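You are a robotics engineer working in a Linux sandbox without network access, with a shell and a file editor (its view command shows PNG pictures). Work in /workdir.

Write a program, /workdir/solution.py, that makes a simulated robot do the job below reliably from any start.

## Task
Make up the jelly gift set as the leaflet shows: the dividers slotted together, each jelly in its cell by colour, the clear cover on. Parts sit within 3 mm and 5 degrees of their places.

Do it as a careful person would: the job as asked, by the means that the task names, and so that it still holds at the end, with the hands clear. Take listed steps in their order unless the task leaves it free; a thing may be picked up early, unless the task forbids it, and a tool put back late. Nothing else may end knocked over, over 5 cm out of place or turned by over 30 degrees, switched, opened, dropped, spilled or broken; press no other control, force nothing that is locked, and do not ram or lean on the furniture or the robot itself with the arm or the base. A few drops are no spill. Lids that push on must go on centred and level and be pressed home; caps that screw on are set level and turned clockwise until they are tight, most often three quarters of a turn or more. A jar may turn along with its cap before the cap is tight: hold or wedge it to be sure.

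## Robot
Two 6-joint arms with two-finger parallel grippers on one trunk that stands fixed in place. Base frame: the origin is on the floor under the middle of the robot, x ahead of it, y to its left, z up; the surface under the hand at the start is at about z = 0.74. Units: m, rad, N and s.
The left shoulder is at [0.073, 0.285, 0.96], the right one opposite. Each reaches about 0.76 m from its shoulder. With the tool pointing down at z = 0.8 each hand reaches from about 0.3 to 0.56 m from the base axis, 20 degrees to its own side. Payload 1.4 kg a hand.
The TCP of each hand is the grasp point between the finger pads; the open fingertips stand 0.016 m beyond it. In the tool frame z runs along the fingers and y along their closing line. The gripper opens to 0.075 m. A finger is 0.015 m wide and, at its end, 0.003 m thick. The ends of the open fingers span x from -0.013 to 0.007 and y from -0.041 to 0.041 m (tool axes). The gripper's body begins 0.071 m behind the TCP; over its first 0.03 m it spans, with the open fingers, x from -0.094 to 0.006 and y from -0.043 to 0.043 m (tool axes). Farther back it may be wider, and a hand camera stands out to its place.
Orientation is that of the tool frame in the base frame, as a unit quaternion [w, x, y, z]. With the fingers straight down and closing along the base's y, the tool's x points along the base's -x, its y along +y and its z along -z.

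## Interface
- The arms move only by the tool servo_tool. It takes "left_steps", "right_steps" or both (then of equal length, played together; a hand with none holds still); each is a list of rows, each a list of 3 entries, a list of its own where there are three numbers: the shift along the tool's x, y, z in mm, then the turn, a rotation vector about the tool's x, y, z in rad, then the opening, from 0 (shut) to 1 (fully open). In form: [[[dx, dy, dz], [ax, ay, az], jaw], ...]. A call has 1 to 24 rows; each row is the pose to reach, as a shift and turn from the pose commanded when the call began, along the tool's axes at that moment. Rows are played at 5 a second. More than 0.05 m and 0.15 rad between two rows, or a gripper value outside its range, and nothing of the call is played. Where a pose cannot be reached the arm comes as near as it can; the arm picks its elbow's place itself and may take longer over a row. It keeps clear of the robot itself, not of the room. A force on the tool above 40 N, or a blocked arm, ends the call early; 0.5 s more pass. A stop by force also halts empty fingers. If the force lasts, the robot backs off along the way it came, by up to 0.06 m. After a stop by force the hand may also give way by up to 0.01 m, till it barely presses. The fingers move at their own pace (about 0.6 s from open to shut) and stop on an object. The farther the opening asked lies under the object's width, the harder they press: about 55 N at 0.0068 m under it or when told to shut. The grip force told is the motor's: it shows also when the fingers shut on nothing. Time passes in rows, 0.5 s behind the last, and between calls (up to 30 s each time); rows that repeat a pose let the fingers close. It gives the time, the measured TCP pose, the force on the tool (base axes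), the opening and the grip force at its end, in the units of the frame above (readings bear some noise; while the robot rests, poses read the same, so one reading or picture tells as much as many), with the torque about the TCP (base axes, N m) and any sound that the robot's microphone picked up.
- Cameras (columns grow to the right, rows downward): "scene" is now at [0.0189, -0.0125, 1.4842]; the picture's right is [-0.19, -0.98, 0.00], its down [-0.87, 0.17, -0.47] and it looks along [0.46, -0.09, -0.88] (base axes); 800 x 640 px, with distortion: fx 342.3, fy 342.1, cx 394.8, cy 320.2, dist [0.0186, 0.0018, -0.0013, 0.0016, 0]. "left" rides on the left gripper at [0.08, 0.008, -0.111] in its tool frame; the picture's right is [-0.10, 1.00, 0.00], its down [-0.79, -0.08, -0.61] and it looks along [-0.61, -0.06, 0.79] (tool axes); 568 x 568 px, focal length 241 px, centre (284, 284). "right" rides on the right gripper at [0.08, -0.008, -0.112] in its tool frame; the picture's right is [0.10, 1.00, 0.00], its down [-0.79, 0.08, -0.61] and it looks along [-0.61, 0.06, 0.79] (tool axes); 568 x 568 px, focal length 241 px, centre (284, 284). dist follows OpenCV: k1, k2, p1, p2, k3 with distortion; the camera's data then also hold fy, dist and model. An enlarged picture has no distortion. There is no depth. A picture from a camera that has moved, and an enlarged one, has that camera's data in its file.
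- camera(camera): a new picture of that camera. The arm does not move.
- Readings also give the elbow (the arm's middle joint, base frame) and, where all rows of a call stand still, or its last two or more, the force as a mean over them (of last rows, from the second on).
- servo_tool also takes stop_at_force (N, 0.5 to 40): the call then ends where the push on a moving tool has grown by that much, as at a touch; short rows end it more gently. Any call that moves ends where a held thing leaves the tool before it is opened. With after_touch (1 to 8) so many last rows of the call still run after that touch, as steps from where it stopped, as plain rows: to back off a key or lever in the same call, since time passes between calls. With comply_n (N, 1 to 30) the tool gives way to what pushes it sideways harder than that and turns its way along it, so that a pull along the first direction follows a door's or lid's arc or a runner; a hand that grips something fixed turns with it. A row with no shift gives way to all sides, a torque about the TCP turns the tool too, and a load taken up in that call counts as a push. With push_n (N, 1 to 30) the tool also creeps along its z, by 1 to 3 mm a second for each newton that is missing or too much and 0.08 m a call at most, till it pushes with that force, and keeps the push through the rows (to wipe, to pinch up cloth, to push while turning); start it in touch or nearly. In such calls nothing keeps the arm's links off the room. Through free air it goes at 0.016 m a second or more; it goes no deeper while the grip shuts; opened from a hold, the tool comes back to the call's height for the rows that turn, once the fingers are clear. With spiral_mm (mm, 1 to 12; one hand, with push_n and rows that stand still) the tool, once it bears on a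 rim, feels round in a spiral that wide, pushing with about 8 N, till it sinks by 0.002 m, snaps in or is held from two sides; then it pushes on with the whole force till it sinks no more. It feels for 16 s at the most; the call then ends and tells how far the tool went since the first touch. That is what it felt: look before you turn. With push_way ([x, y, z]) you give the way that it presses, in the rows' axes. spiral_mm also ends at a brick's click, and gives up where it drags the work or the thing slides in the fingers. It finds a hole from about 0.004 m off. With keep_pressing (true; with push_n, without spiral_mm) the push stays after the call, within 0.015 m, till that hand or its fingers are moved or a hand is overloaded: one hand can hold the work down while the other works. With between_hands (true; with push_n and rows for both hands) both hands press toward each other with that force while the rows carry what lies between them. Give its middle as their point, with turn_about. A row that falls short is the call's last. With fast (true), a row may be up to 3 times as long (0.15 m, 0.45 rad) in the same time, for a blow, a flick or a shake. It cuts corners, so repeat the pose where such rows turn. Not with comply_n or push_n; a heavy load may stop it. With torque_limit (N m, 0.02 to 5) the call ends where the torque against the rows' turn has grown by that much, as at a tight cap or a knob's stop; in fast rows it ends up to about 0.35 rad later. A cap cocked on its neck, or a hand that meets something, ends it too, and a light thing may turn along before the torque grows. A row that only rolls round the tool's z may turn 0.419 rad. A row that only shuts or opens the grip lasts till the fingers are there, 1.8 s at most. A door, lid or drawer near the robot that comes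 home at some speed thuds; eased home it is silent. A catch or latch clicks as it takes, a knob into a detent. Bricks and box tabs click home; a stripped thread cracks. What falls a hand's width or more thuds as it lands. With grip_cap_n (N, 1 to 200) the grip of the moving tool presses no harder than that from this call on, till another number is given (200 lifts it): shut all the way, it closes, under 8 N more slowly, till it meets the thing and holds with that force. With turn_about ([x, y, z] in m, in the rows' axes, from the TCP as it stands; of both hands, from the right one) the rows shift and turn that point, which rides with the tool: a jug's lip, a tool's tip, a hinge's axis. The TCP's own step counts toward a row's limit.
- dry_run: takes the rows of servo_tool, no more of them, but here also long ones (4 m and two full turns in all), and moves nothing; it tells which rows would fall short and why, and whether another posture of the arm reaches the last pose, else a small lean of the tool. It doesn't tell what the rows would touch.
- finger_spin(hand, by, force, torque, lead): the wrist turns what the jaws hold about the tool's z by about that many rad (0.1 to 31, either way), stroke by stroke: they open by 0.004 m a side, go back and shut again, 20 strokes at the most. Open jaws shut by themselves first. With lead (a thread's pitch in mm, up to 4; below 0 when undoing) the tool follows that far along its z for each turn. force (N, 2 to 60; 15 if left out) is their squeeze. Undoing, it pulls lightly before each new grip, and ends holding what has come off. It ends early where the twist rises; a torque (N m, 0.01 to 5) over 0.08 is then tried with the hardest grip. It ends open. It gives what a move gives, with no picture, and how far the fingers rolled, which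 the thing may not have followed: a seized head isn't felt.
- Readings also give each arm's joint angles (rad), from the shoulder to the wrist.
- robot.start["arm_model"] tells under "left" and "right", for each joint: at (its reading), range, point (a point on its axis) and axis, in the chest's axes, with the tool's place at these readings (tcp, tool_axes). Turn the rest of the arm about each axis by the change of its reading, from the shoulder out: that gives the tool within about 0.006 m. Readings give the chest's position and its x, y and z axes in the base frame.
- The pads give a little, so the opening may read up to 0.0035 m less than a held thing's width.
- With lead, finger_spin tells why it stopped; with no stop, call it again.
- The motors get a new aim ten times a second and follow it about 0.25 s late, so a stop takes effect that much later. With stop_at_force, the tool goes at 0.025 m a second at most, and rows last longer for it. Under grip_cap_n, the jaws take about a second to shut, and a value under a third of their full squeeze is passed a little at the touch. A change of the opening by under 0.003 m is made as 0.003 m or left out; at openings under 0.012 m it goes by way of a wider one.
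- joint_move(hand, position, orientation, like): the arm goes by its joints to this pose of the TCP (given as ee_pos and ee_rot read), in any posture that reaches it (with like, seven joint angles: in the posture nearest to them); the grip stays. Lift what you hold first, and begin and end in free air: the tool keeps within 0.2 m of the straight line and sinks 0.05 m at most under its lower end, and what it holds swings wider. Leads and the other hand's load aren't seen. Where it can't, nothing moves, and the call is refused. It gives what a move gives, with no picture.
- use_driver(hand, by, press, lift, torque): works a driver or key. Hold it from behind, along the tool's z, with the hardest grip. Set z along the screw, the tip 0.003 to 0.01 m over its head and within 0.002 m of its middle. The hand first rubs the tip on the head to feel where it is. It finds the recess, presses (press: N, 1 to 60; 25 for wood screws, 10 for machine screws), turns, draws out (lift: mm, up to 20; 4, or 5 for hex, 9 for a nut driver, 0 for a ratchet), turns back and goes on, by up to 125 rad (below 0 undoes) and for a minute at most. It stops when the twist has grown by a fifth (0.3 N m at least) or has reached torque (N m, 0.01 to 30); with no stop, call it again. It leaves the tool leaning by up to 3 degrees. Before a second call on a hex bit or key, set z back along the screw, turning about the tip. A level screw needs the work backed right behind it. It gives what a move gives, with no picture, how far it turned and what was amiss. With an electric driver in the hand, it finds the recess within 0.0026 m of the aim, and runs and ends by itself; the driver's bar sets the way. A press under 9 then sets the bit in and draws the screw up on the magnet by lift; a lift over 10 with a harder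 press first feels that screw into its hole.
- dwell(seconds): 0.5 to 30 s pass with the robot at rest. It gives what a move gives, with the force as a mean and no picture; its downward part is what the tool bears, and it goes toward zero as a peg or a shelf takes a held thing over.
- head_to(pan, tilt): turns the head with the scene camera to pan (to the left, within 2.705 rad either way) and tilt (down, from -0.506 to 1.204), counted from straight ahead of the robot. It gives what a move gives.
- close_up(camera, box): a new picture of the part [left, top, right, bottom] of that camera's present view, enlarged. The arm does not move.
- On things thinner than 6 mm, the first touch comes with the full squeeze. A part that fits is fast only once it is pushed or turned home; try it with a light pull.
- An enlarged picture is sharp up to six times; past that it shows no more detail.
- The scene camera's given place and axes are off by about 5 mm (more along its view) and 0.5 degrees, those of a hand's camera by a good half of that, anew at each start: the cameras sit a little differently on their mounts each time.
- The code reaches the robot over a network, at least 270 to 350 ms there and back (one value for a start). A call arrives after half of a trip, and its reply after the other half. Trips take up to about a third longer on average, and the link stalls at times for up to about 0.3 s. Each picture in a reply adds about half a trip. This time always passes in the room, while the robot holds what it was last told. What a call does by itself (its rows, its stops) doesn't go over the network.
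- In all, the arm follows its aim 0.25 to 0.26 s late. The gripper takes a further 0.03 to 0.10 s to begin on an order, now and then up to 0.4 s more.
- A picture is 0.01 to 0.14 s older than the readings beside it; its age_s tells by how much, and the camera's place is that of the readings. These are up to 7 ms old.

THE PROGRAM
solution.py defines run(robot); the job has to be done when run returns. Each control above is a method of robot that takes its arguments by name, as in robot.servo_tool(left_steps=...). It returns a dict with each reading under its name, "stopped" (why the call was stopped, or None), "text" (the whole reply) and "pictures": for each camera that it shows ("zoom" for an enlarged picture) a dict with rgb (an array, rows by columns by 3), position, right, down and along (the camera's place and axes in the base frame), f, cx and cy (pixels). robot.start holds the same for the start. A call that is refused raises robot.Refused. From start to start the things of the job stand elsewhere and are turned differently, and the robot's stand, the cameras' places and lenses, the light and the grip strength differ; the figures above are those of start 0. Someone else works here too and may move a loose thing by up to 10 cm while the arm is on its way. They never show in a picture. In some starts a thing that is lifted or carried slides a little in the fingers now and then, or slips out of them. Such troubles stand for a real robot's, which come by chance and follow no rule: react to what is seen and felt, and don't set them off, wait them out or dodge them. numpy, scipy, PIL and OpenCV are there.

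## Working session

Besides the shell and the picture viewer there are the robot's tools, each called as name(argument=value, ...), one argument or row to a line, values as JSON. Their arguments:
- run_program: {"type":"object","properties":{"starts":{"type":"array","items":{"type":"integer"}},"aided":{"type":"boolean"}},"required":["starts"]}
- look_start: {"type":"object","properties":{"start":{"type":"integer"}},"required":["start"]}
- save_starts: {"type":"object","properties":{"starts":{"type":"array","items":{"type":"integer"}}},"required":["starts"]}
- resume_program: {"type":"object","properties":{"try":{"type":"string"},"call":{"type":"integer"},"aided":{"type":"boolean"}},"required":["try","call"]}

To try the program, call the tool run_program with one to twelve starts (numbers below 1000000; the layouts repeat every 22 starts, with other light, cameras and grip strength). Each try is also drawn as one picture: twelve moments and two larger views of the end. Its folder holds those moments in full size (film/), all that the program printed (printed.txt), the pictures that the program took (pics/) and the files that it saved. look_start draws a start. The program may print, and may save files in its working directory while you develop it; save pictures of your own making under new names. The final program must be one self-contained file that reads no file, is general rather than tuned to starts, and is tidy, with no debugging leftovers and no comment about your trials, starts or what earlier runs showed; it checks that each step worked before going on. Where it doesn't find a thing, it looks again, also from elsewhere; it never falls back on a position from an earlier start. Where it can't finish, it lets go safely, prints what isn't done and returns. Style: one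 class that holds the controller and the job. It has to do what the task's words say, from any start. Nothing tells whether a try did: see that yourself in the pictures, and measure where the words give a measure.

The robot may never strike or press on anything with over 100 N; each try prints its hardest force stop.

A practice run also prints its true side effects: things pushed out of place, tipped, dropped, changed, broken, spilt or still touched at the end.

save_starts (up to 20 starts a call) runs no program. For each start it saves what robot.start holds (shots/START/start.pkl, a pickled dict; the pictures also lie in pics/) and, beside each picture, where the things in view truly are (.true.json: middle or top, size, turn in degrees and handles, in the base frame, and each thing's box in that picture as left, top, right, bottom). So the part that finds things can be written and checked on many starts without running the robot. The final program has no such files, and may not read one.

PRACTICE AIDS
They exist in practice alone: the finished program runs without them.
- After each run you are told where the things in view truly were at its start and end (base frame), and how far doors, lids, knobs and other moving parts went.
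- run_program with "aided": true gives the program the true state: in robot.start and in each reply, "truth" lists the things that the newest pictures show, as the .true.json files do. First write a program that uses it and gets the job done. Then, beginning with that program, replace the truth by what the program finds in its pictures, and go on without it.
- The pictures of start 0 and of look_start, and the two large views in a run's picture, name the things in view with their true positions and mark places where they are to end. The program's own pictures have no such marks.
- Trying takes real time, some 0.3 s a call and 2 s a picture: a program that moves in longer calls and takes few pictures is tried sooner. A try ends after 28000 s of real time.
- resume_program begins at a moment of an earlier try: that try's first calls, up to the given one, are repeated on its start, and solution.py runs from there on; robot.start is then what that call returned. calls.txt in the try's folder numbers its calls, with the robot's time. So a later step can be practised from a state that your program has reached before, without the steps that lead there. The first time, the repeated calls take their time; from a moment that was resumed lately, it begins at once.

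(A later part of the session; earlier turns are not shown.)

```bash
cd /workdir && wc -l src/*.py && cat src/1_geometry.py src/2_models.py src/3_vision.py
```

```text
  164 src/1_geometry.py
  125 src/2_models.py
  137 src/3_vision.py
   84 src/4_search.py
  109 src/5_planning.py
  209 src/6_filter.py
  131 src/7a_sensing.py
  162 src/7b_choosing.py
   93 src/8_moving.py
  191 src/9_job.py
 1405 total
"""Makes up the jelly gift set: five dividers, twelve jellies by colour, the clear cover.

Every part has a model of convex solids. Its edges are matched in the pictures, and one
Kalman filter keeps the parts' places together with the errors of the cameras and arms.
Units are m and rad, except for the models, which are given in mm.
"""
from contextlib import suppress
from functools import cache, partial
from itertools import product
from types import SimpleNamespace as Record

import cv2
import numpy as np
from scipy import ndimage
from scipy.spatial import ConvexHull

TABLE = 0.74
SIDE = {"left": 1.0, "right": -1.0}


# ---------------------------------------------------------------- poses

def rotation(vector):
    return cv2.Rodrigues(np.asarray(vector, float))[0]


def rotation_vector(R):
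    axis = np.array([R[2, 1] - R[1, 2], R[0, 2] - R[2, 0], R[1, 0] - R[0, 1]]) / 2
    sine = np.linalg.norm(axis)
    if sine < 1e-6 and np.trace(R) < 0:
        return cv2.Rodrigues(R)[0].ravel()
    return axis * np.arctan2(sine, (np.trace(R) - 1) / 2) / max(sine, 1e-15)


def pose(position=(0, 0, 0), R=np.eye(3)):
    T = np.eye(4)
    T[:3, :3], T[:3, 3] = R, position
    return T


def upright(x, y, z=0.0, yaw=0.0):
    return pose((x, y, z), rotation((0, 0, yaw)))


def inverse(T):
    return pose(-T[:3, :3].T @ T[:3, 3], T[:3, :3].T)


def nudge(step):
    """The pose for a shift and a rotation vector."""
    return pose(step[:3], rotation(step[3:]))


def step_between(A, B):
    """The shift and rotation vector, in the axes of pose A, that lead to pose B."""
    D = inverse(A) @ B
    return np.r_[D[:3, 3], rotation_vector(D[:3, :3])]


def path_through(poses, pace):
    """Rows on straight lines from the first pose through the others, no more than pace apart."""
    rows = []
    for A, B in zip(poses, poses[1:]):
        step = step_between(A, B)
        count = int(max(np.linalg.norm(step[:3]) / pace, np.linalg.norm(step[3:]) / 0.13)) + 1
        rows += [A @ nudge(step * k / count) for k in range(1, count + 1)]
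    return rows


def adjoint(T):
    """Carries a small step from the axes of pose T over to the axes that T is given in."""
    A = np.zeros((6, 6))
    A[:3, :3] = A[3:, 3:] = T[:3, :3]
    A[:3, 3:] = np.cross(T[:3, 3], T[:3, :3].T).T
    return A


def moved(T, points):
    return np.asarray(points) @ T[:3, :3].T + T[:3, 3]


def raised(T, height):
    return pose((0, 0, height)) @ T


def yaw_of(T):
    return np.arctan2(T[1, 0], T[0, 0])


def lean_of(T):
    return np.arccos(np.clip(T[2, 2], -1, 1))


def wrapped(angle, period=2 * np.pi):
    return (angle + period / 2) % period - period / 2


def unit(vectors):
    return vectors / (np.linalg.norm(vectors, axis=-1, keepdims=True) + 1e-12)


def tool_pose(position, heading=0.0, tilt=0.0):
    """Fingers down, then tilted toward the heading; they close across the heading."""
    return pose(position, rotation((0, 0, heading)) @ rotation((0, np.pi - tilt, 0)))


# ---------------------------------------------------------------- the arms

JOINT_LOW = np.array([-2.58, -1.535, 0.58, -1.535, 0.035, -2.059])  # the elbow stays bent
JOINT_HIGH = np.array([3.01, 2.059, 3.054, 1.535, 3.106, 2.059])
UPPER_ARM, FOREARM, WRIST = 0.264, np.array([0.245, 0.0, 0.06]), 0.074
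WRIST_IN_TOOL = np.array([-0.044, 0.0, -0.1663])
JOINT_AXES = (2, 1, 1, 1, 0, 2)


def shoulder(hand):
    return np.array([0.06, 0.3 * SIDE[hand], 0.96])


def link_poses(hand, q):
    """The poses of the six links and of the tool, from the shoulder out."""
    side, right = SIDE[hand], np.pi / 2
    links = [pose(shoulder(hand), rotation((0, 0, -side * q[0])))]
    for offset, turn in (((0.02, 0, 0), (0, q[1], 0)),
                         ((0, 0, UPPER_ARM), (0, q[2] - right, 0)),
                         (FOREARM, (0, q[3] - right, 0)),
                         ((0, 0, -WRIST), (side * (q[4] - right), 0, 0)),
                         ((0, 0, 0), (0, 0, side * q[5])),
                         (WRIST_IN_TOOL, (0, np.pi, 0))):
        links.append(links[-1] @ pose(offset, rotation(turn)))
    return links


def joints_for(hand, T):
    """The joint angles for one tool pose or a stack of them; a stretched arm where out of reach."""
    side, R = SIDE[hand], T[..., :3, :3]
    x, y, z = np.moveaxis(T[..., :3, 3] + R @ WRIST_IN_TOOL - shoulder(hand), -1, 0)
    swing = np.arctan2(y, x)
    c, s = np.cos(swing)[..., None], np.sin(swing)[..., None]
    out, across = c * R[..., 0, :] + s * R[..., 1, :], c * R[..., 1, :] - s * R[..., 0, :]
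    pitch = np.arctan2(out[..., 2], -R[..., 2, 2])
    reach, height = np.hypot(x, y) - 0.02 - WRIST * np.sin(pitch), z + WRIST * np.cos(pitch)
    forearm = np.linalg.norm(FOREARM)
    cosine = (reach ** 2 + height ** 2 - UPPER_ARM ** 2 - forearm ** 2) / (2 * UPPER_ARM * forearm)
    bend = np.arccos(np.clip(cosine, -1, 1))
    lift = np.arctan2(reach, height) - np.arctan2(forearm * np.sin(bend), UPPER_ARM + forearm * np.cos(bend))
    elbow = bend + np.arctan2(FOREARM[2], FOREARM[0])
    return np.stack([-side * swing, lift, elbow, np.pi - pitch - lift - elbow,
                     np.pi / 2 + side * np.arcsin(np.clip(across[..., 2], -1, 1)),
                     side * np.arctan2(-across[..., 0], across[..., 1])], -1)


def joint_margin(q):
    """How far the joint nearest to its limit is from it; negative where out of reach."""
    return np.minimum(q - JOINT_LOW, JOINT_HIGH - q).min(-1)


def reachable(hand, T):
    """The tool pose itself, or one near it if it lies beyond the joints' limits."""
    q = joints_for(hand, T)
    q += max(JOINT_LOW[2] - q[2], 0) * np.array([0, -0.5, 1, -0.5, 0, 0])
    return link_poses(hand, np.clip(q, JOINT_LOW, JOINT_HIGH))[-1]


# ---------------------------------------------------------------- models

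TABLE_RGB = np.array([160.0, 153.0, 140.0])
WOOD, RACK_BROWN, DARK_GREY, RED_BROWN = (182, 156, 112), (108, 82, 54), (58, 55, 50), (108, 68, 43)
GLASS, RIBBON, GOLD, UNKNOWN = (110, 128, 124), (152, 51, 43), (170, 138, 70), (np.nan,) * 3
JELLY_RGB = {"orange": (189, 109, 26), "purple": (88, 53, 105), "green": (71, 140, 48),
             "pink": (196, 138, 144), "yellow": (192, 172, 26), "red": (154, 41, 39)}
PATTERN = (("orange", "purple", "green", "pink"),
           ("yellow", "red", "red", "yellow"),
           ("pink", "green", "purple", "orange"))
PITCH, FLOOR, RACK_FLOOR, DIVIDER_HEIGHT, JELLY_HEIGHT = 0.054, 0.006, 0.008, 0.028, 0.044
DIVIDERS = ("long", "short")


def box(xs, ys, zs):
    return list(product(xs, ys, zs))


def prism(outline, ys):
    return [(x, y, z) for x, z in outline for y in ys]


def cone(radii, zs, sides=24):
    angles = np.arange(sides) * 2 * np.pi / sides
    return [(r * np.cos(a) / np.cos(np.pi / sides), r * np.sin(a) / np.cos(np.pi / sides), z)
            for r, z in zip(radii, zs) for a in angles]


def model(solids, spacing=4.0, y_spacing=None):
    """Joins convex solids and spreads sample points over their edges.

    Each solid is (corners, colour), or (corners, colour, blur) if its outline is vague."""
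    planes, colours, corners, samples = [], [], [], [np.zeros((0, 7))]
    for vertices, colour, *blur in solids:
        hull = ConvexHull(np.array(vertices, float))
        faces = hull.equations[np.unique(hull.equations.round(5), axis=0, return_index=True)[1]]
        planes.append(faces * [1, 1, 1, 1e-3])
        colours.append(colour)
        corners.append(hull.points * 1e-3)
        if colour is UNKNOWN:
            continue
        on_face = abs(hull.points @ faces[:, :3].T + faces[:, 3]) < 1e-4
        for i, j in zip(*np.nonzero(np.triu(on_face.astype(int) @ on_face.T >= 2, 1))):
            edge = hull.points[j] - hull.points[i]
            count = int(np.linalg.norm(edge / (spacing, y_spacing or spacing, spacing)) + 0.6)
            samples += [np.r_[hull.points[i] + edge * (k + 0.5) / count, unit(edge), sum(blur)] for k in range(count)]
    sizes, samples = [len(p) for p in planes], np.vstack(samples)
    low, high = np.vstack(corners).min(0), np.vstack(corners).max(0)
    return Record(planes=np.vstack(planes), first=np.cumsum([0] + sizes[:-1]), corners=corners,
                  owner=np.repeat(np.arange(len(sizes)), sizes), colours=np.array(colours, float),
                  clear=np.array([colour is GLASS for colour in colours]),
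                  points=samples[:, :3] * 1e-3, tangents=samples[:, 3:6], blurs=samples[:, 6] * 1e-3,
                  low=low, high=high, middle=(low + high) / 2, radius=np.linalg.norm(high - low) / 2)


def tray_model():
    solids = [box((-119.5, 119.5), (-92.5, 92.5), (0, 6))]
    section = ((109.5, 6), (109.5, 34), (111.6, 34), (113.6, 31), (113.6, 6))
    for quarter in range(4):
        inset, trim, grooves = (27, 0, (-54, 0, 54)) if quarter % 2 else (0, 27, (-27, 27))
        wall = [[(x, end * (x - trim), z) for x, z in section for end in (-1, 1)]]
        for a, b in zip((None, *grooves), (*grooves, None)):
            wall.append([(x, y, z) for x in (106.5, 109.5) for gap, z in ((2, 6), (2, 32), (3.7, 34))
                         for y in (trim - 106.5 if a is None else a + gap, 106.5 - trim if b is None else b - gap)])
        solids += [moved(upright(0, 0, 0, quarter * np.pi / 2) @ pose((-inset, 0, 0)), piece) for piece in wall]
    return model([(piece, WOOD) for piece in solids], 6.0)


def divider_model(half, slots, slots_up, colour):
    outlines = [[(end * x, z) for end in (-1, 1) for x, z in ((half - 2, 0), (half, 2), (half, 14))]]
    for a, b in zip((-half, *np.add(slots, 2)), (*np.subtract(slots, 2), half)):
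        outlines.append([(a, 14), (a, 26), (a + 2, 28), (b - 2, 28), (b, 26), (b, 14)])
    return model([(prism([(x, z if slots_up else 28 - z) for x, z in outline], (-1.5, 1.5)), colour)
                  for outline in outlines], y_spacing=1.0)


def jelly_model(rgb):
    """The translucent cup, the lid's pale rim, the lid and its printed ring."""
    pale = 0.5 * np.array(rgb) + 0.5 * np.array((205, 195, 178))
    return model([(cone((17, 21), (0, 42.8), 16), rgb, 1.3), (cone((22.5, 22.5), (42.8, 44)), pale),
                  (cone((22.4, 22.4), (44, 44.02)), rgb), (cone((13.75, 13.75), (44.02, 44.04)), pale),
                  (cone((11.75, 11.75), (44.04, 44.06)), rgb)], 5.0)


def cover_model():
    bow = [prism(((0, 51.6), (end * 17.7, 51.6), (end * 23.2, 70.6), (0, 67.6)), (-6.7, 6.7)) for end in (-1, 1)]
    ribbon = [box((-7, 7), (-90.5, 90.5), (51.6, 51.9))]
    ribbon += [box((-7, 7), (90.2 * end, 90.5 * end), (0, 51.6)) for end in (-1, 1)]
    return model([(box((-117.3, 117.3), (-90.2, 90.2), (0, 51.6)), GLASS),
                  *((piece, RIBBON) for piece in ribbon), *((piece, GOLD) for piece in bow)], 5.0)


def fingertips_model():
    """The fully open fingers, of which the tips and the inner edges are matched."""
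    tip = [(x, y, z) for xs, ys, z in (((6, -6.6), (0, 2.8), 16), ((6, -16.5), (0, 5.35), 2)) for x in xs for y in ys]
    blade = prism(((6, 2), (-16.5, 2), (-42.7, -35), (6, -35)), (0, 1))
    rest = box((-15, 8), (1, 8), (3,)) + box((-70, 8), (1, 30), (-60,))
    return model([((np.array(piece) + (0, 37.5, 0)) * (1, side, 1), colour) for side in (-1, 1)
                  for piece, colour in ((tip, DARK_GREY), (blade, DARK_GREY), (rest, UNKNOWN))], 1.5)


SHAPES = {"tray": tray_model(), "cover": cover_model(), "fingertips": fingertips_model(),
          "long": divider_model(109, (-54, 0, 54), True, DARK_GREY),
          "short": divider_model(82, (-27, 27), False, RED_BROWN),
          "long rack": model([(box((-60, 60), (-34, 34), (0, 15)), RACK_BROWN)], 6.0),
          "short rack": model([(box((-60, 60), (-52, 52), (0, 15)), RACK_BROWN)], 6.0),
          **{colour: jelly_model(rgb) for colour, rgb in JELLY_RGB.items()}}
FINGER = np.array([(-6.6, 0, 16), (6, 0, 16), (-6.6, 3, 16), (6, 3, 16), (6, 7, -5), (-22, 3, -5),
                   (6, 0, -63), (6, 27, -63), (-80, 0, -63), (-80, 27, -63)])


@cache
def gripper_model(width):
    """The gripper as something that hides the view, a little larger than it is."""
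    finger = np.vstack([FINGER + offset for offset in box((-2, 2), (-1.5, 2), (0, 2))]) + (0, 500 * width, 0)
    solids = (finger, finger * (1, -1, 1), box((-96, 12), (-52, 52), (-110, -58)), box((-80, -8), (-36, 36), (-200, -110)))
    return model([(solid, UNKNOWN) for solid in solids])


ARM_LINKS = {1: model([(box((-55, 55), (-55, 55), (-50, 310)), UNKNOWN)]),
             2: model([(box((-45, 285), (-50, 50), (-40, 110)), UNKNOWN)]),
             3: model([(box((-45, 45), (-50, 50), (-110, 40)), UNKNOWN)]),
             6: model([(box((-10, 80), (-13, 13), (-132, -116)), UNKNOWN), (box((70, 106), (-22, 22), (-140, -104)), UNKNOWN)])}


# ---------------------------------------------------------------- matching edges

LUMA_CHROMA = np.array([[0.2, 0.2, 0.2], [0.7, 0.0, -0.7], [-0.5, 1.0, -0.5]]) / TABLE_RGB
COMPASS = np.array([(np.cos(a), np.sin(a)) for a in np.arange(8) * np.pi / 4])
HORIZON = np.array([2, 4, 7, 11, 16, 23, 32, 45, 62]) * 1e-3


def pixels(view, points):
    """Where points in the camera's axes lie in its picture."""
    return view.centre + view.f * points[..., :2] / np.maximum(points[..., 2:], 1e-3)


def cast(eye, targets, bodies, shrink=0.0):
    """Follows rays from the eye through the targets into bodies, each (model, pose).

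    Gives the depth of the first hit, as a share of the way to the target, its colour and
    normal, and whether it lies behind glass."""
    rays = targets - eye
    depth = (TABLE - 0.003 - eye[2]) / np.minimum(rays[:, 2], -1e-3)
    colour, facing = np.tile(TABLE_RGB, (len(rays), 1)), np.tile((0.0, 0.0, 1.0), (len(rays), 1))
    directions, glass = unit(rays), np.full(len(rays), np.inf)
    for shape, T in bodies:
        to_middle = moved(T, shape.middle) - eye
        near = np.nonzero(np.linalg.norm(np.cross(directions, to_middle), axis=1) < shape.radius)[0]
        if not len(near):
            continue
        normals = shape.planes[:, :3] @ T[:3, :3].T
        rate = (normals @ rays[near].T + 1e-12).astype(np.float32)
        along = (normals @ (T[:3, 3] - eye) - shape.planes[:, 3] - shrink).astype(np.float32)[:, None] / rate
        entry = np.where(rate < 0, along, -np.inf)
        enter = np.maximum.reduceat(entry, shape.first)
        leave = np.minimum.reduceat(np.where(rate > 0, along, np.inf), shape.first)
        enter[(enter >= leave) | (enter < 0)] = np.inf
        glass[near] = np.minimum(glass[near], enter[shape.clear].min(0, initial=np.inf))
        enter[shape.clear] = np.inf
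        hit = np.nonzero(enter.min(0) < depth[near])[0]
        solid, ray = enter[:, hit].argmin(0), near[hit]
        face = np.where(shape.owner[:, None] == solid, entry[:, hit], -np.inf).argmax(0)
        depth[ray], colour[ray], facing[ray] = enter[solid, hit], shape.colours[solid], normals[face]
    return depth, colour, facing, glass < (np.minimum(depth, 1) if shrink else depth)


def appearance(eye, targets, bodies, heights):
    """The colours seen toward the targets. A surface is the darker, the less of the sky it sees."""
    depth, colour, facing, veiled = cast(eye, targets, bodies)
    points = eye + depth[:, None] * (targets - eye) + 0.0025 * facing
    around = height_at(heights, *(points[:, k, None, None] + np.outer(COMPASS[:, k], HORIZON) for k in (0, 1)))
    level = np.maximum(points[:, 2] - 0.012 * (facing[:, 2] < 0.5) * (points[:, 2] < TABLE + 0.035), TABLE + FLOOR)
    horizon = np.arctan(((around - level[:, None, None]) / HORIZON).max(2).clip(0))
    sky = facing[:, 2:] * np.cos(horizon) ** 2 + facing[:, :2] @ COMPASS.T * (np.pi / 2 - horizon - np.sin(2 * horizon) / 2)
    openness = np.minimum(sky.clip(0).mean(1) / (0.5 + 0.5 * facing[:, 2].clip(-0.5)), 1)
    darkest = np.where((colour == TABLE_RGB).all(1), 0.7, 0.34)
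    colour *= ((0.87 + 0.1 * facing[:, 2]) * (darkest + (1 - darkest) * openness ** 2.5))[:, None]
    return colour + 0.32 * veiled[:, None] * (GLASS - colour)


def expected_edges(view, camera, shape, T, others, heights):
    """The points on a thing's edges that should show, with the change of colour across them."""
    eye, bodies = camera[:3, 3], [(shape, T), *others]
    points = moved(T, shape.points)
    across = np.cross(shape.tangents @ T[:3, :3].T, unit(points - eye))
    local = moved(inverse(camera), points)
    spots = pixels(view, local)
    inside = (spots > 4).all(1) & (spots < view.size - 5).all(1) & (local[:, 2] > 0.02)
    chosen = np.nonzero(inside & (np.linalg.norm(across, axis=1) > 0.3))[0]
    depth, _, _, veiled = cast(eye, points[chosen], bodies, 1e-4)
    chosen = chosen[(depth > 1) & ~(veiled & shape.clear.any())]
    aside = unit(across[chosen]) * 3e-4
    sides = appearance(eye, np.vstack([points[chosen] + aside, points[chosen] - aside]), bodies, heights)
    contrast = np.subtract(*np.split(sides, 2)) @ LUMA_CHROMA.T
    clear = np.nan_to_num(np.linalg.norm(contrast, axis=1)) > 0.045
    chosen, aside, contrast = chosen[clear], aside[clear], contrast[clear]
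    spots = spots[chosen]
    tangent = unit(pixels(view, moved(inverse(camera) @ T, (shape.points + 1e-4 * shape.tangents)[chosen])) - spots)
    normal = tangent[:, ::-1] * (1, -1)
    normal *= np.sign(((pixels(view, moved(inverse(camera), points[chosen] + aside)) - spots) * normal).sum(1))[:, None]
    x, y, z = local[chosen].T
    gain = np.c_[normal, -(normal[:, 0] * x + normal[:, 1] * y) / z] * (view.f / z)[:, None]
    gain = gain @ camera[:3, :3].T @ T[:3, :3]
    return Record(spots=spots, normal=normal, contrast=contrast, blurs=shape.blurs[chosen] * view.f / z,
                  jacobian=np.c_[gain, np.cross(shape.points[chosen], gain)])


def edge_candidates(view, edges, reach):
    """Along each point's normal, the offsets and strengths of the best fitting colour steps."""
    offsets = np.arange(-np.ceil(reach) - 1, np.ceil(reach) + 1.1, 0.5)
    line = edges.spots[:, None] + edges.normal[:, None] * offsets[:, None]
    tangent = (edges.normal[:, ::-1] * (1, -1))[:, None]
    profile = sum(cv2.remap(view.channels, (line + k * tangent).astype(np.float32), None, cv2.INTER_CUBIC,
                            borderMode=cv2.BORDER_REPLICATE) for k in (-1.5, 0, 1.5)) / 3
    change = (profile[:, 2:] - profile[:, :-2]) * 2.5
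    response = np.maximum((change * unit(edges.contrast)[:, None]).sum(2), 1e-9)
    likeness = response / (np.linalg.norm(change, axis=2) + 1e-6)
    wanted = 0.015 + 0.2 * np.linalg.norm(edges.contrast, axis=1)[:, None]
    strength = (response ** 2 / (response ** 2 + wanted ** 2) * likeness ** 2)[:, 1:-1]
    before, here, after = response[:, :-2], response[:, 1:-1], response[:, 2:]
    strength *= (here > before) & (here >= after)
    place = offsets[2:-2] + 0.25 * (before - after) / np.minimum(before - 2 * here + after, -1e-9)
    best = np.argsort(-strength, axis=1)[:, :int(2 + reach / 10)]
    return np.take_along_axis(place, best, 1), np.take_along_axis(strength, best, 1)


def align(view, edges, mean, root, spread):
    """Finds the step of a thing's pose that lays its edges best on the picture's.

    The prior is mean + root @ (unit noise). The search begins at many steps, drawn spread
    times as widely as the prior. Gives what the picture says of the step in information form."""
    J = edges.jacobian @ root
    width = np.percentile(np.linalg.norm(J, axis=1), 90) * spread
    places, strengths = edge_candidates(view, edges, np.clip(3 * width + 2 * edges.blurs.max(), 3, 90))
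    prior = np.linalg.solve(root, mean)
    steps = np.random.default_rng(0).normal(size=(int(np.clip(12 * width, 1, 96)), 6)) * spread
    steps[0] = 0
    worth = min(0.5, 40 / len(J))
    for slack in np.geomspace(max(0.6 * width, 1.0), 0.7, 5 + int(3 * np.log1p(width))):
        blur = np.hypot(slack, edges.blurs)
        misses = places - (steps @ J.T)[:, :, None]
        weights = strengths * np.exp(-0.5 * np.minimum((misses / blur[:, None]) ** 2, 60))
        found = weights.sum(2)
        weights /= found[:, :, None] + 0.15
        gains = weights.sum(2) * worth / blur ** 2
        pull = ((weights * places).sum(2) * worth / blur ** 2) @ J + prior
        steps = np.linalg.solve((J.T * gains[:, None]) @ J + np.eye(6), pull[..., None])[..., 0]
    best = np.argmax(worth * np.log1p(found / 0.15).sum(1) - 0.25 * ((steps - prior) ** 2).sum(1))
    return Record(information=(edges.jacobian.T * gains[best]) @ edges.jacobian, found=found[best] > 0.2,
                  pull=np.linalg.solve(root.T, pull[best] - prior), width=width)


def view_of(picture):
    """A picture with its camera's stated pose and with the colour channels used for matching."""
    U, _, V = np.linalg.svd(np.array([picture["right"], picture["down"], picture["along"]]).T)
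    rgb = np.asarray(picture["rgb"], np.float32)
    return Record(rgb=rgb, stated=pose(picture["position"], U @ V), f=picture["f"],
                  centre=np.array([picture["cx"], picture["cy"]]), size=np.array(rgb.shape[1::-1]),
                  channels=cv2.GaussianBlur(rgb @ LUMA_CHROMA.T.astype(np.float32), (0, 0), 0.7))
```

```bash
cd /workdir && cat src/4_search.py src/5_planning.py src/6_filter.py
```

```text
# ---------------------------------------------------------------- searching the table

CELL = 0.002
GRID = np.stack(np.meshgrid(np.arange(0.15, 0.95, CELL), np.arange(-0.72, 0.6, CELL), indexing="ij"), -1)
BARE_TABLE = np.full(GRID.shape[:2], TABLE, np.float32)
TINTS = {"table": TABLE_RGB, "shadow": 0.72 * TABLE_RGB, "floor": (60, 68, 48), "wood": (167, 145, 109),
         "shaded wood": (125, 100, 64), "long": (55, 46, 37), "short": (91, 57, 36), "rack": (91, 68, 44),
         "bow": (166, 137, 71), **JELLY_RGB}
# For each kind: its tints, and the height, half length and half width of the patch that it makes.
PATCHES = {"tray": (("wood", "shaded wood", "bow"), 0.018, 0.119, 0.093),
           "cover": (("red", "bow"), 0.052, 0.007, 0.090),
           "short rack": (("rack", "short", "long"), 0.012, 0.062, 0.054),
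           "long rack": (("rack", "short", "long"), 0.012, 0.062, 0.036),
           "long": (("long",), 0.025, 0.109, 0.005),
           "short": (("short",), 0.025, 0.082, 0.005),
           **{colour: ((colour,), JELLY_HEIGHT, 0.0225, 0.0225) for colour in JELLY_RGB}}


def from_above(image, view, camera, height):
    """Lays a picture on a level plane over the table; 0 where the plane is out of view."""
    points = np.dstack([GRID, np.full(GRID.shape[:2], TABLE + height)])
    return cv2.remap(image, pixels(view, moved(inverse(camera), points)).astype(np.float32), None, cv2.INTER_LINEAR)


def tints_of(view):
    """For each tint, how well each pixel has it, with the table taken for the white balance."""
    samples = view.rgb[::4, ::4].reshape(-1, 3)
    grey = samples[np.ptp(samples, axis=1) <= np.maximum(0.27 * samples.max(1), np.ptp(samples, axis=1).min())]
    white = np.median(grey[grey.sum(1) >= 0.7 * np.percentile(grey.sum(1), 90)], axis=0) + 1
    axes = np.array([[0.15, 0.15, 0.15], [0.7, 0.0, -0.7], [-0.7, 1.4, -0.7]])
    seen, known = ((np.log(np.maximum(rgb, 0.2) + 0.3) @ axes.T).astype(np.float32)
                   for rgb in (cv2.GaussianBlur(view.rgb, (0, 0), 1.0) / white, list(TINTS.values()) / TABLE_RGB))
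    scores = (2 * seen @ known.T - (known ** 2).sum(1)) / (2 * 0.04 ** 2)
    weights = np.exp(scores - scores.max(2, keepdims=True))
    return dict(zip(TINTS, np.moveaxis(weights / weights.sum(2, keepdims=True), 2, 0)))


def patches(kind, sights, count):
    """The most likely places (x, y, yaw) of a kind of thing in sights, each (view, camera, tints)."""
    names, height, length, width = PATCHES[kind]
    image = np.max([from_above(sum(tints[name] for name in names), view, camera, height)
                    for view, camera, tints in sights], axis=0)
    steps = np.arange(-(reach := int((np.hypot(length, width) + 0.02) / CELL)), reach + 1) * CELL
    x, y = np.meshgrid(steps, steps, indexing="ij")
    yaws = np.radians(np.arange(0, 1 if kind in JELLY_RGB else 180, 3))
    scores = []
    for yaw in yaws:
        along, across = x * np.cos(yaw) + y * np.sin(yaw), y * np.cos(yaw) - x * np.sin(yaw)
        beyond = np.hypot(x, y) - length if kind in JELLY_RGB else np.maximum(abs(along) - length, abs(across) - width)
        inside, around = (beyond > -0.014) & (beyond < 0), (beyond > 0.003) & (beyond < 0.012)
        scores.append(cv2.filter2D(image, -1, inside / inside.sum() - around / around.sum(),
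                                   borderType=cv2.BORDER_CONSTANT))
    best, yaw = np.max(scores, axis=0), yaws[np.argmax(scores, axis=0)]
    peaks = (best == ndimage.maximum_filter(best, 17)) & (best > 0.2)
    return np.c_[GRID[peaks], yaw[peaks]][np.argsort(-best[peaks])[:count]]


def ground_from(sights, bodies):
    """The height of what is not part of the job: the leaflet, other goods, the table's edge."""
    seen, bare, printed = np.zeros((3, *GRID.shape[:2]), bool)
    for view, camera, tints in sights:
        known = np.zeros(view.rgb.shape[:2], np.uint8)
        for shape, T in bodies:
            outline = pixels(view, moved(inverse(camera) @ T, np.vstack(shape.corners)))
            cv2.fillConvexPoly(known, cv2.convexHull(outline.astype(np.int32)), 1)
        known = cv2.dilate(known, np.ones((15, 15))) > 0
        grey = np.log(cv2.GaussianBlur(view.rgb.mean(2), (0, 0), 0.6) + 10)
        lines = cv2.morphologyEx(grey, cv2.MORPH_BLACKHAT, np.ones((5, 5))) > 0.06
        paper = cv2.dilate(tints["table"], np.ones((25, 25))) > 0.8
        for total, image in ((seen, np.ones_like(known)), (bare, known | (tints["table"] + tints["shadow"] > 0.5)),
                             (printed, ndimage.maximum_filter(lines & paper & ~known, 3))):
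            total |= from_above(image.astype(np.uint8), view, camera, 0.0) > 0
    ground = np.where(ndimage.binary_opening(~(seen & bare), iterations=3), TABLE + 0.02, TABLE).astype(np.float32)
    printed = ndimage.binary_opening(ndimage.binary_closing(printed, iterations=9), iterations=9)
    sheets, count = ndimage.label(printed)
    for sheet in (sheets == k + 1 for k in range(count)):
        if sheet.sum() * CELL ** 2 > 0.008:
            foot = cv2.fillConvexPoly(np.zeros(sheet.shape, np.uint8),
                                      cv2.convexHull(np.argwhere(sheet)[:, ::-1].astype(np.int32)), 1)
            behind = np.cumsum(np.maximum.accumulate(cv2.dilate(foot, np.ones((9, 9))), axis=0), axis=0)
            ground = np.maximum(ground, (TABLE + np.minimum(1.3 * CELL * behind, 0.25)).astype(np.float32))
    return ground


# ---------------------------------------------------------------- grasps and room for them

CLEARANCES = ((1, np.inf), (2, 4.0), (4, 1.5), (8, 0.4))  # mm, and the cost of having less
HOVER, CARRY = 0.04, 0.055  # how high the hand waits over a thing, and holds one over its goal


def height_map(ground, bodies):
    """The top of whatever stands on the table, at each millimetre."""
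    heights = np.zeros(np.multiply(ground.shape, 2), np.float32)
    solids = [moved(T, corners) for shape, T in bodies for corners in shape.corners]
    for corners in sorted(solids, key=lambda corners: corners[:, 2].max()):
        outline = cv2.convexHull(((corners[:, :2] - GRID[0, 0]) * 16000)[:, ::-1].astype(np.int32))
        cv2.fillConvexPoly(heights, outline, corners[:, 2].max(), shift=4)
    return np.maximum(heights, cv2.resize(ground, heights.shape[::-1], interpolation=cv2.INTER_NEAREST))


def widened(heights, mm):
    return cv2.dilate(heights, cv2.getStructuringElement(cv2.MORPH_ELLIPSE, (2 * mm + 1,) * 2))


def height_at(heights, x, y):
    rows = np.clip((x - GRID[0, 0, 0]) * 1000 + 0.5, 0, heights.shape[0] - 1).astype(int)
    columns = np.clip((y - GRID[0, 0, 1]) * 1000 + 0.5, 0, heights.shape[1] - 1).astype(int)
    return heights[rows, columns]


def depth_in(heights, poses, points):
    """For each pose, how deep the deepest of its points lies under the heights."""
    x, y, z = np.moveaxis(poses[:, :3, :3].astype(np.float32) @ points.T.astype(np.float32)
                          + poses[:, :3, 3:].astype(np.float32), 1, 0)
    return (height_at(heights, x, y) - z).max(1)


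@cache
def gripper_points(width):
    """Points on the outside of the fingers, the gripper's body and its camera."""
    points = []
    for z in (*range(16, -12, -3), *range(-14, -64, -8)):
        back = np.interp(z, (-63, -35, 2, 16), (-80, -42.7, -16.5, -6.6))
        thick = np.interp(z, (-63, -5, 2, 16), (27, 7, 5.35, 2.8))
        points += [(x, side * (500 * width + y), z) for x in np.linspace(back, 6, 6) for y in (0, thick) for side in (-1, 1)]
    points += box(np.linspace(-94, 6, 8), np.linspace(-43, 43, 7), (-68,))
    points += box((6,), np.linspace(-43, 43, 7), np.linspace(-130, -80, 4))
    points += box(np.linspace(16, 76, 6), (-15, 0, 15), (-119,))
    camera = moved(pose((88, 0, -122), rotation((0, -0.656, 0))), box((-11, 0, 11), (-19, -6, 6, 19), (-11, 0, 11)))
    return np.vstack([points, camera]) * 1e-3


def grasp_set(holds, turns, opening, release):
    """The grasps of a thing that looks the same in so many turns, and how much wider the fingers open.

    Each hold is (spot on the thing, that spot on the tool, width, heading, tilt in degrees, cost)."""
    spots, pads, widths, headings, tilts, costs = map(np.array, zip(*holds))
    tools = [tool_pose(spot, heading, np.radians(tilt)) @ pose(-pad)
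             for spot, pad, heading, tilt in zip(spots, pads, headings, tilts)]
    return Record(tools=np.array(tools), widths=widths, costs=costs + (tilts / 40) ** 2, opening=opening, release=release,
                  turns=np.array([upright(0, 0, 0, 2 * np.pi * k / turns) for k in range(turns)]))


def divider_grasps(offsets):
    return grasp_set([((x, 0, 0.021), PAD, 0.003, 0, tilt, (x / 0.05) ** 2)
                      for x in offsets for tilt in range(-30, 56, 5)], 2, 0.014, 0.011)


def jelly_grasps(tilts):
    return grasp_set([((0, 0, 0.0435), (-0.002, 0, 0.005), 0.045, 0, tilt, 0) for tilt in tilts], 48, 0.011, 0.006)


PAD = (0, 0, 0.009)
WALL_SPOTS = [*product((-0.081, -0.027, 0.027, 0.081), (-0.083, 0.083), (0, np.pi)),
              *product((-0.11, 0.11), (-0.054, 0, 0.054), (-np.pi / 2, np.pi / 2))]
GRASPS = {"long": divider_grasps((-0.081, -0.054, -0.027, 0, 0.027, 0.054)),
          "short": divider_grasps((-0.054, 0, 0.054)),
          "cover": grasp_set([((0, 0, z), PAD, width, heading, tilt, cost) for tilt in range(-20, 61, 5) for z, width, heading, cost
                              in ((0.0625, 0.0134, 0, 0), (0.064, 0.046, np.pi / 2, 1.5))], 2, 0.016, 0.014),
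          "tray": grasp_set([((x, y, 0.027), PAD, 0.007, heading, tilt, 0)
                             for x, y, heading in WALL_SPOTS for tilt in range(0, 51, 10)], 1, 0.014, 0.012),
          **dict.fromkeys(JELLY_RGB, jelly_grasps(range(0, 61, 5)))}
TIPPED_GRASPS = jelly_grasps([sign * tilt for sign in (-1, 1) for tilt in (*range(20, 60, 5), *range(60, 131, 10))])
ON_ITS_SIDE = pose((0, 0, 0.017), rotation((0, 1.446, 0)))


def footprint(shape):
    """Points all over the ground that a thing needs."""
    xs, ys = (np.linspace(-half, half, int(half / 0.004) + 2) for half in shape.high[:2])
    return np.array(box(xs, ys, (0.0,)))


def room_cost(levels, tools, width):
    """What it costs in clearance to have the gripper at each of these poses."""
    costs, tight = np.zeros(len(tools)), np.arange(len(tools))
    for (mm, cost), heights in zip(CLEARANCES[::-1], levels[::-1]):
        tight = tight[depth_in(heights, tools[tight], gripper_points(round(width, 4))) > -0.0005 * mm]
        costs[tight] = cost
    return costs


def places():
    """The leaflet's steps, each a list of places in the tray."""
    def place(kind, x, y, yaw=0.0):
        return Record(kind=kind, T=upright(x * PITCH, y * PITCH, FLOOR, yaw))

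    return [[place("long", 0, y) for y in (0.5, -0.5)],
            [place("short", x, 0, np.pi / 2) for x in (-1, 0, 1)],
            *([place(colour, column - 1.5, 1 - row) for column, colour in enumerate(colours)]
              for row, colours in enumerate(PATTERN)),
            [place("cover", 0, 0)]]


# ---------------------------------------------------------------- the controller and the job

SCENE_ERROR = np.array([0.005, 0.005, 0.008, 0.009, 0.009, 0.009])
MOUNT_ERROR = np.array([0.003, 0.003, 0.003, 0.005, 0.005, 0.005])
SHOULDER_ERROR = np.array([0.002, 0.002, 0.002, 0.005, 0.005, 0.005])
LINK_ERROR = np.array([0.0007, 0.0007, 0.0007, 0.003, 0.003, 0.003])
JOINT_OFFSET = np.array([0.015, 0.015, 0.02, 0.035, 0.035, 0.035])
JOINT_PLAY = np.array([0.0014, 0.0005, 0.0004, 0.0008, 0.0008, 0.0008])
JOINT_SAG = np.array([0.0, 0.015, 0.015, 0.015, 0.015, 0.0])
DOUBT, SUPPORT, CLEAR = 0.25, 0.45, 0.55  # shares of a thing's edges: too few, enough to learn from, beyond doubt
FIT, KEPT = 0.7, 0.85  # shares of the allowed error within which a part is accepted, and then left, in its place
EASY, DETOUR_COST, SETBACK_COST, LYING_COST = 9.0, 1.0, 2.0, 20.0
ROUNDS, TROUBLES = 70, 15
PARTS = {"tray": 1, "cover": 1, "short rack": 1, "long rack": 1, "short": 3, "long": 2, **dict.fromkeys(JELLY_RGB, 2)}
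OPEN, TOUCH = 0.075, 25
WATCHING = {"left": tool_pose((0.34, 0.4, 1.11), -0.45, 0.72), "right": tool_pose((0.24, -0.49, 1.035), 0.3, 0.75)}
ASIDE = {"left": tool_pose((0.3, 0.47, 0.88), 0.6, 0.2), "right": tool_pose((0.3, -0.58, 0.88), -0.85, 0.2)}
TRAINING = ((0.0, 0.1, 0.92), (0.6, 0.35, 0.9), (-0.7, 0.35, 0.89), (0.0, 0.7, 0.88))  # turn, tilt, height
LOOKOUTS = {"left": ((0.45, 0.3), (0.5, 0.0)), "right": ((0.5, -0.2), (0.45, -0.5))}
FINGERTIP_BOX = [195, 235, 375, 345]
GRIPPED = np.array([0.0006, 0.0002, 0.0006, 0.003, 0.004, 0.003])
SLIDE = np.array([0.003, 0.0, 0.003, 0.0, 0.05, 0.0])
TWIST = np.array([0.003, 0.002, 0.003, 0.03, 0.05, 0.03])
SLOTTED = np.array([0.0004, 0.0004, 0.0015, 0.015, 0.015, 0.003])
ASTRAY = np.array([0.01, 0.01, 0.01, 0.12, 0.12, 0.12])
TIPPED = [rotation(tilt * np.r_[way, 0]) for tilt, way in product((0.5, 1.0, 1.45), COMPASS)]
STOOD = np.array([0.002, 0.002, 0.0003, 0.01, 0.01, 0.001])


def require(condition, trouble):
    if not condition:
        raise RuntimeError(trouble)


def flat(shift, turn):
    """The uncertainty of a thing that stands on something level."""
    return np.array([shift, shift, 1e-4, 3e-4, 3e-4, turn])


class GiftSet:
    """Drives the robot and does the job."""

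    def __init__(self, robot):
        self.robot, self.troubles = robot, (RuntimeError, robot.Refused)
        self.mean, self.covariance = np.zeros(0), np.zeros((0, 0))
        self.scene_states = self.new_states(SCENE_ERROR)
        self.arms = {hand: self.new_arm(hand) for hand in SIDE}
        self.roster = [self.new_thing(kind) for kind, count in PARTS.items() for _ in range(count)]
        self.tray, self.steps = self.roster[0], places()
        self.ground, self.setbacks = BARE_TABLE, []
        self.lenses = {camera: view_of(picture) for camera, picture in robot.start["pictures"].items()}
        self.note(robot.start)
        for hand, arm in self.arms.items():
            arm.command, arm.camera = arm.read, inverse(arm.read) @ self.lenses[hand].stated

    @property
    def things(self):
        return [thing for thing in self.roster if thing.found]

    def bodies(self, *without):
        return [(thing.shape, self.where(thing)) for thing in self.things if all(thing is not other for other in without)]

    @property
    def load(self):
        return next((arm.held for arm in self.arms.values() if arm.held), None)

    def holder(self, thing):
        return next((arm for arm in self.arms.values() if arm.held is thing), None)

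    # ------------------------------------------------------------ the filter

    def new_states(self, sigmas):
        states = len(self.mean) + np.arange(len(sigmas))
        self.mean, self.covariance = np.pad(self.mean, (0, len(states))), np.pad(self.covariance, (0, len(states)))
        self.covariance[states, states] = np.square(sigmas)
        return states

    def new_arm(self, hand):
        """An arm whose links, joints and camera all lie a little off from what is read."""
        links = [self.new_states(np.r_[LINK_ERROR, offset, play, sag])
                 for offset, play, sag in zip(JOINT_OFFSET, JOINT_PLAY, JOINT_SAG)]
        return Record(hand=hand, kind="arm", q=np.zeros(6), jaw=1.0, moves=5, held=None, parked=False, trained=False,
                      links=links, offsets=np.array(links)[:, 6], play=np.array(links)[:, 7],
                      base=self.new_states(SHOULDER_ERROR), mount=self.new_states(MOUNT_ERROR))

    def new_thing(self, kind, parent=None, T=upright(0, 0, 0, -0.9)):
        return Record(kind=kind, shape=SHAPES[kind], parent=parent, T=T, found=False, may_stray=False, accepted=False,
                      support=None, states=self.new_states(np.full(6, 1e-4)))

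    def restate(self, thing, T, sigmas, parent=None):
        """Forgets where a thing was: it is now at about T, and rides on the parent."""
        thing.parent, thing.T = parent, inverse(self.where(parent)) @ T
        self.mean[thing.states] = self.covariance[thing.states] = self.covariance[:, thing.states] = 0
        self.loosen(thing, sigmas)

    def loosen(self, thing, sigmas):
        """Allows that a thing has moved, by sigmas along its parent's axes. One that is held turns about the tool."""
        root = adjoint(inverse(thing.T if self.holder(thing) else pose(R=thing.T[:3, :3]))) * sigmas
        self.covariance[np.ix_(thing.states, thing.states)] += root @ root.T

    def note(self, reply):
        """Takes in the readings of a reply. A joint that has moved lies anew in its play."""
        for hand, arm in self.arms.items():
            if hand + "_ee_pos" not in reply:
                continue
            q = np.delete(reply[hand + "_joint angles"], 2)
            kept = 0.9 * np.exp(-abs(q - arm.q) / 0.003)
            self.mean[arm.play] *= kept
            self.covariance[arm.play] *= kept[:, None]
            self.covariance[:, arm.play] *= kept
            self.covariance[arm.play, arm.play] += (1 - kept ** 2) * JOINT_PLAY ** 2
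            w, *xyz = reply[hand + "_ee_rot"]
            turn = unit(np.array(xyz)) * 2 * np.arctan2(np.linalg.norm(xyz), w)
            arm.q, arm.read = q, pose(reply[hand + "_ee_pos"], rotation(turn))
            arm.width, arm.force = reply[hand + "_width"], np.array(reply[hand + "_contact_force"])

    def arm_chain(self, arm, q):
        """The steps from the base to the tool, each (pose, states, how the states nudge it)."""
        links = [pose(shoulder(arm.hand)), *link_poses(arm.hand, q)]
        chain = [(links[0], arm.base, np.eye(6))]
        for k, axis in enumerate(JOINT_AXES):
            lever = np.cross(links[k + 1][:3, axis], links[-1][:3, 3] - links[k + 1][:3, 3])[2]
            effect = np.c_[np.eye(6), np.outer(np.eye(6)[3 + axis], (1, 1, lever))]
            chain.append((inverse(links[k]) @ links[k + 1], arm.links[k], effect))
        return chain + [(inverse(links[-2]) @ links[-1], [], np.zeros((6, 0)))]

    def chain(self, thing):
        if thing is None:
            return []
        if thing.kind == "arm":
            rest = inverse(link_poses(thing.hand, thing.q)[-1]) @ thing.read
            return self.arm_chain(thing, thing.q) + [(rest, [], np.zeros((6, 0)))]
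        return self.chain(thing.parent) + [(thing.T, thing.states, np.eye(6))]

    @staticmethod
    def follow(chain, x):
        """The pose at a chain's end for the state x, and how a change of x steps it."""
        T, H = np.eye(4), np.zeros((6, len(x)))
        for fixed, states, effect in chain:
            link = fixed @ nudge(effect @ x[states])
            T, H = T @ link, adjoint(inverse(link)) @ H
            H[:, states] += effect
        return T, H

    def where(self, thing):
        return self.follow(self.chain(thing), self.mean)[0]

    def eye(self, view):
        return self.follow(view.chain, self.mean)[0]

    def screens(self, view, thing):
        """What may hide a thing or lie behind it in a view."""
        bodies = self.bodies(thing)
        if thing.kind == "fingertips":
            return bodies
        for arm in self.arms.values():
            links = link_poses(arm.hand, arm.q)[:-1] + [self.where(arm)]
            bodies.append((gripper_model(round(arm.width, 3)), links[-1]))
            if view.arm is not arm:
                bodies += [(shape, links[k]) for k, shape in ARM_LINKS.items()]
        return bodies

    def observe(self, view, thing, spread=1.0):
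        """Matches a thing in a view, and learns from it if enough of its edges are there.

        Gives the share of the edges that was found, or None if the view doesn't show the thing."""
        chain, others = self.chain(thing), self.screens(view, thing)
        standing = [other for other in (thing, *self.things) if other.kind not in ("cover", "fingertips") and not self.holder(other)]
        heights = widened(height_map(BARE_TABLE, [(other.shape, self.where(other)) for other in standing]), 1)
        floor = np.diag(np.repeat((1e-4, 1e-4 / thing.shape.radius), 3) ** 2)
        x = self.mean
        while True:
            (camera, Hc), (T, H) = self.follow(view.chain, x), self.follow(chain, x)
            H = H - adjoint(inverse(T) @ camera) @ Hc
            cross = self.covariance @ H.T
            S, mean = H @ cross + 1e-12 * np.eye(6), H @ (self.mean - x)
            edges = expected_edges(view, camera, thing.shape, T, others, heights)
            if len(edges.spots) < 20:
                return None
            match = align(view, edges, mean, np.linalg.cholesky(S), spread)
            soften = np.linalg.inv(np.eye(6) + match.information @ floor)
            information = soften @ match.information
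            gain = cross @ np.linalg.inv(np.eye(6) + information @ S)
            x = self.mean + gain @ (soften @ match.pull - information @ mean)
            if match.width < 1:
                break
            spread *= max(0.2, 0.5 / match.width)
        share = np.average(match.found, weights=np.minimum(np.linalg.norm(edges.contrast, axis=1), 0.25))
        if share >= SUPPORT:
            covariance = self.covariance - gain @ information @ cross.T
            self.mean, self.covariance = x, (covariance + covariance.T) / 2
        return share

    def observe_any(self, thing, views, hypotheses, orders=3):
        """Tries hypotheses, each (function that sets it up, handicap), and keeps the one that the views fit best.

        The view from the hand that holds the thing is too flat to judge by."""
        before, outcomes = (self.mean, self.covariance, thing.parent, thing.T), []
        for (set_up, handicap), first in product(hypotheses, range(len(views))[:orders]):
            self.mean, self.covariance, thing.parent, thing.T = before[0].copy(), before[1].copy(), *before[2:]
            set_up()
            score, shares = -handicap, []
            for view in views[first:] + views[:first]:
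                if (share := self.observe(view, thing)) is not None:
                    shares.append(share)
                    score += 0 if view.arm and view.arm.held is thing else share - DOUBT
            outcomes.append((score, shares, self.mean, self.covariance, thing.parent, thing.T))
        _, shares, self.mean, self.covariance, thing.parent, thing.T = max(outcomes, key=lambda outcome: outcome[0])
        return shares
```

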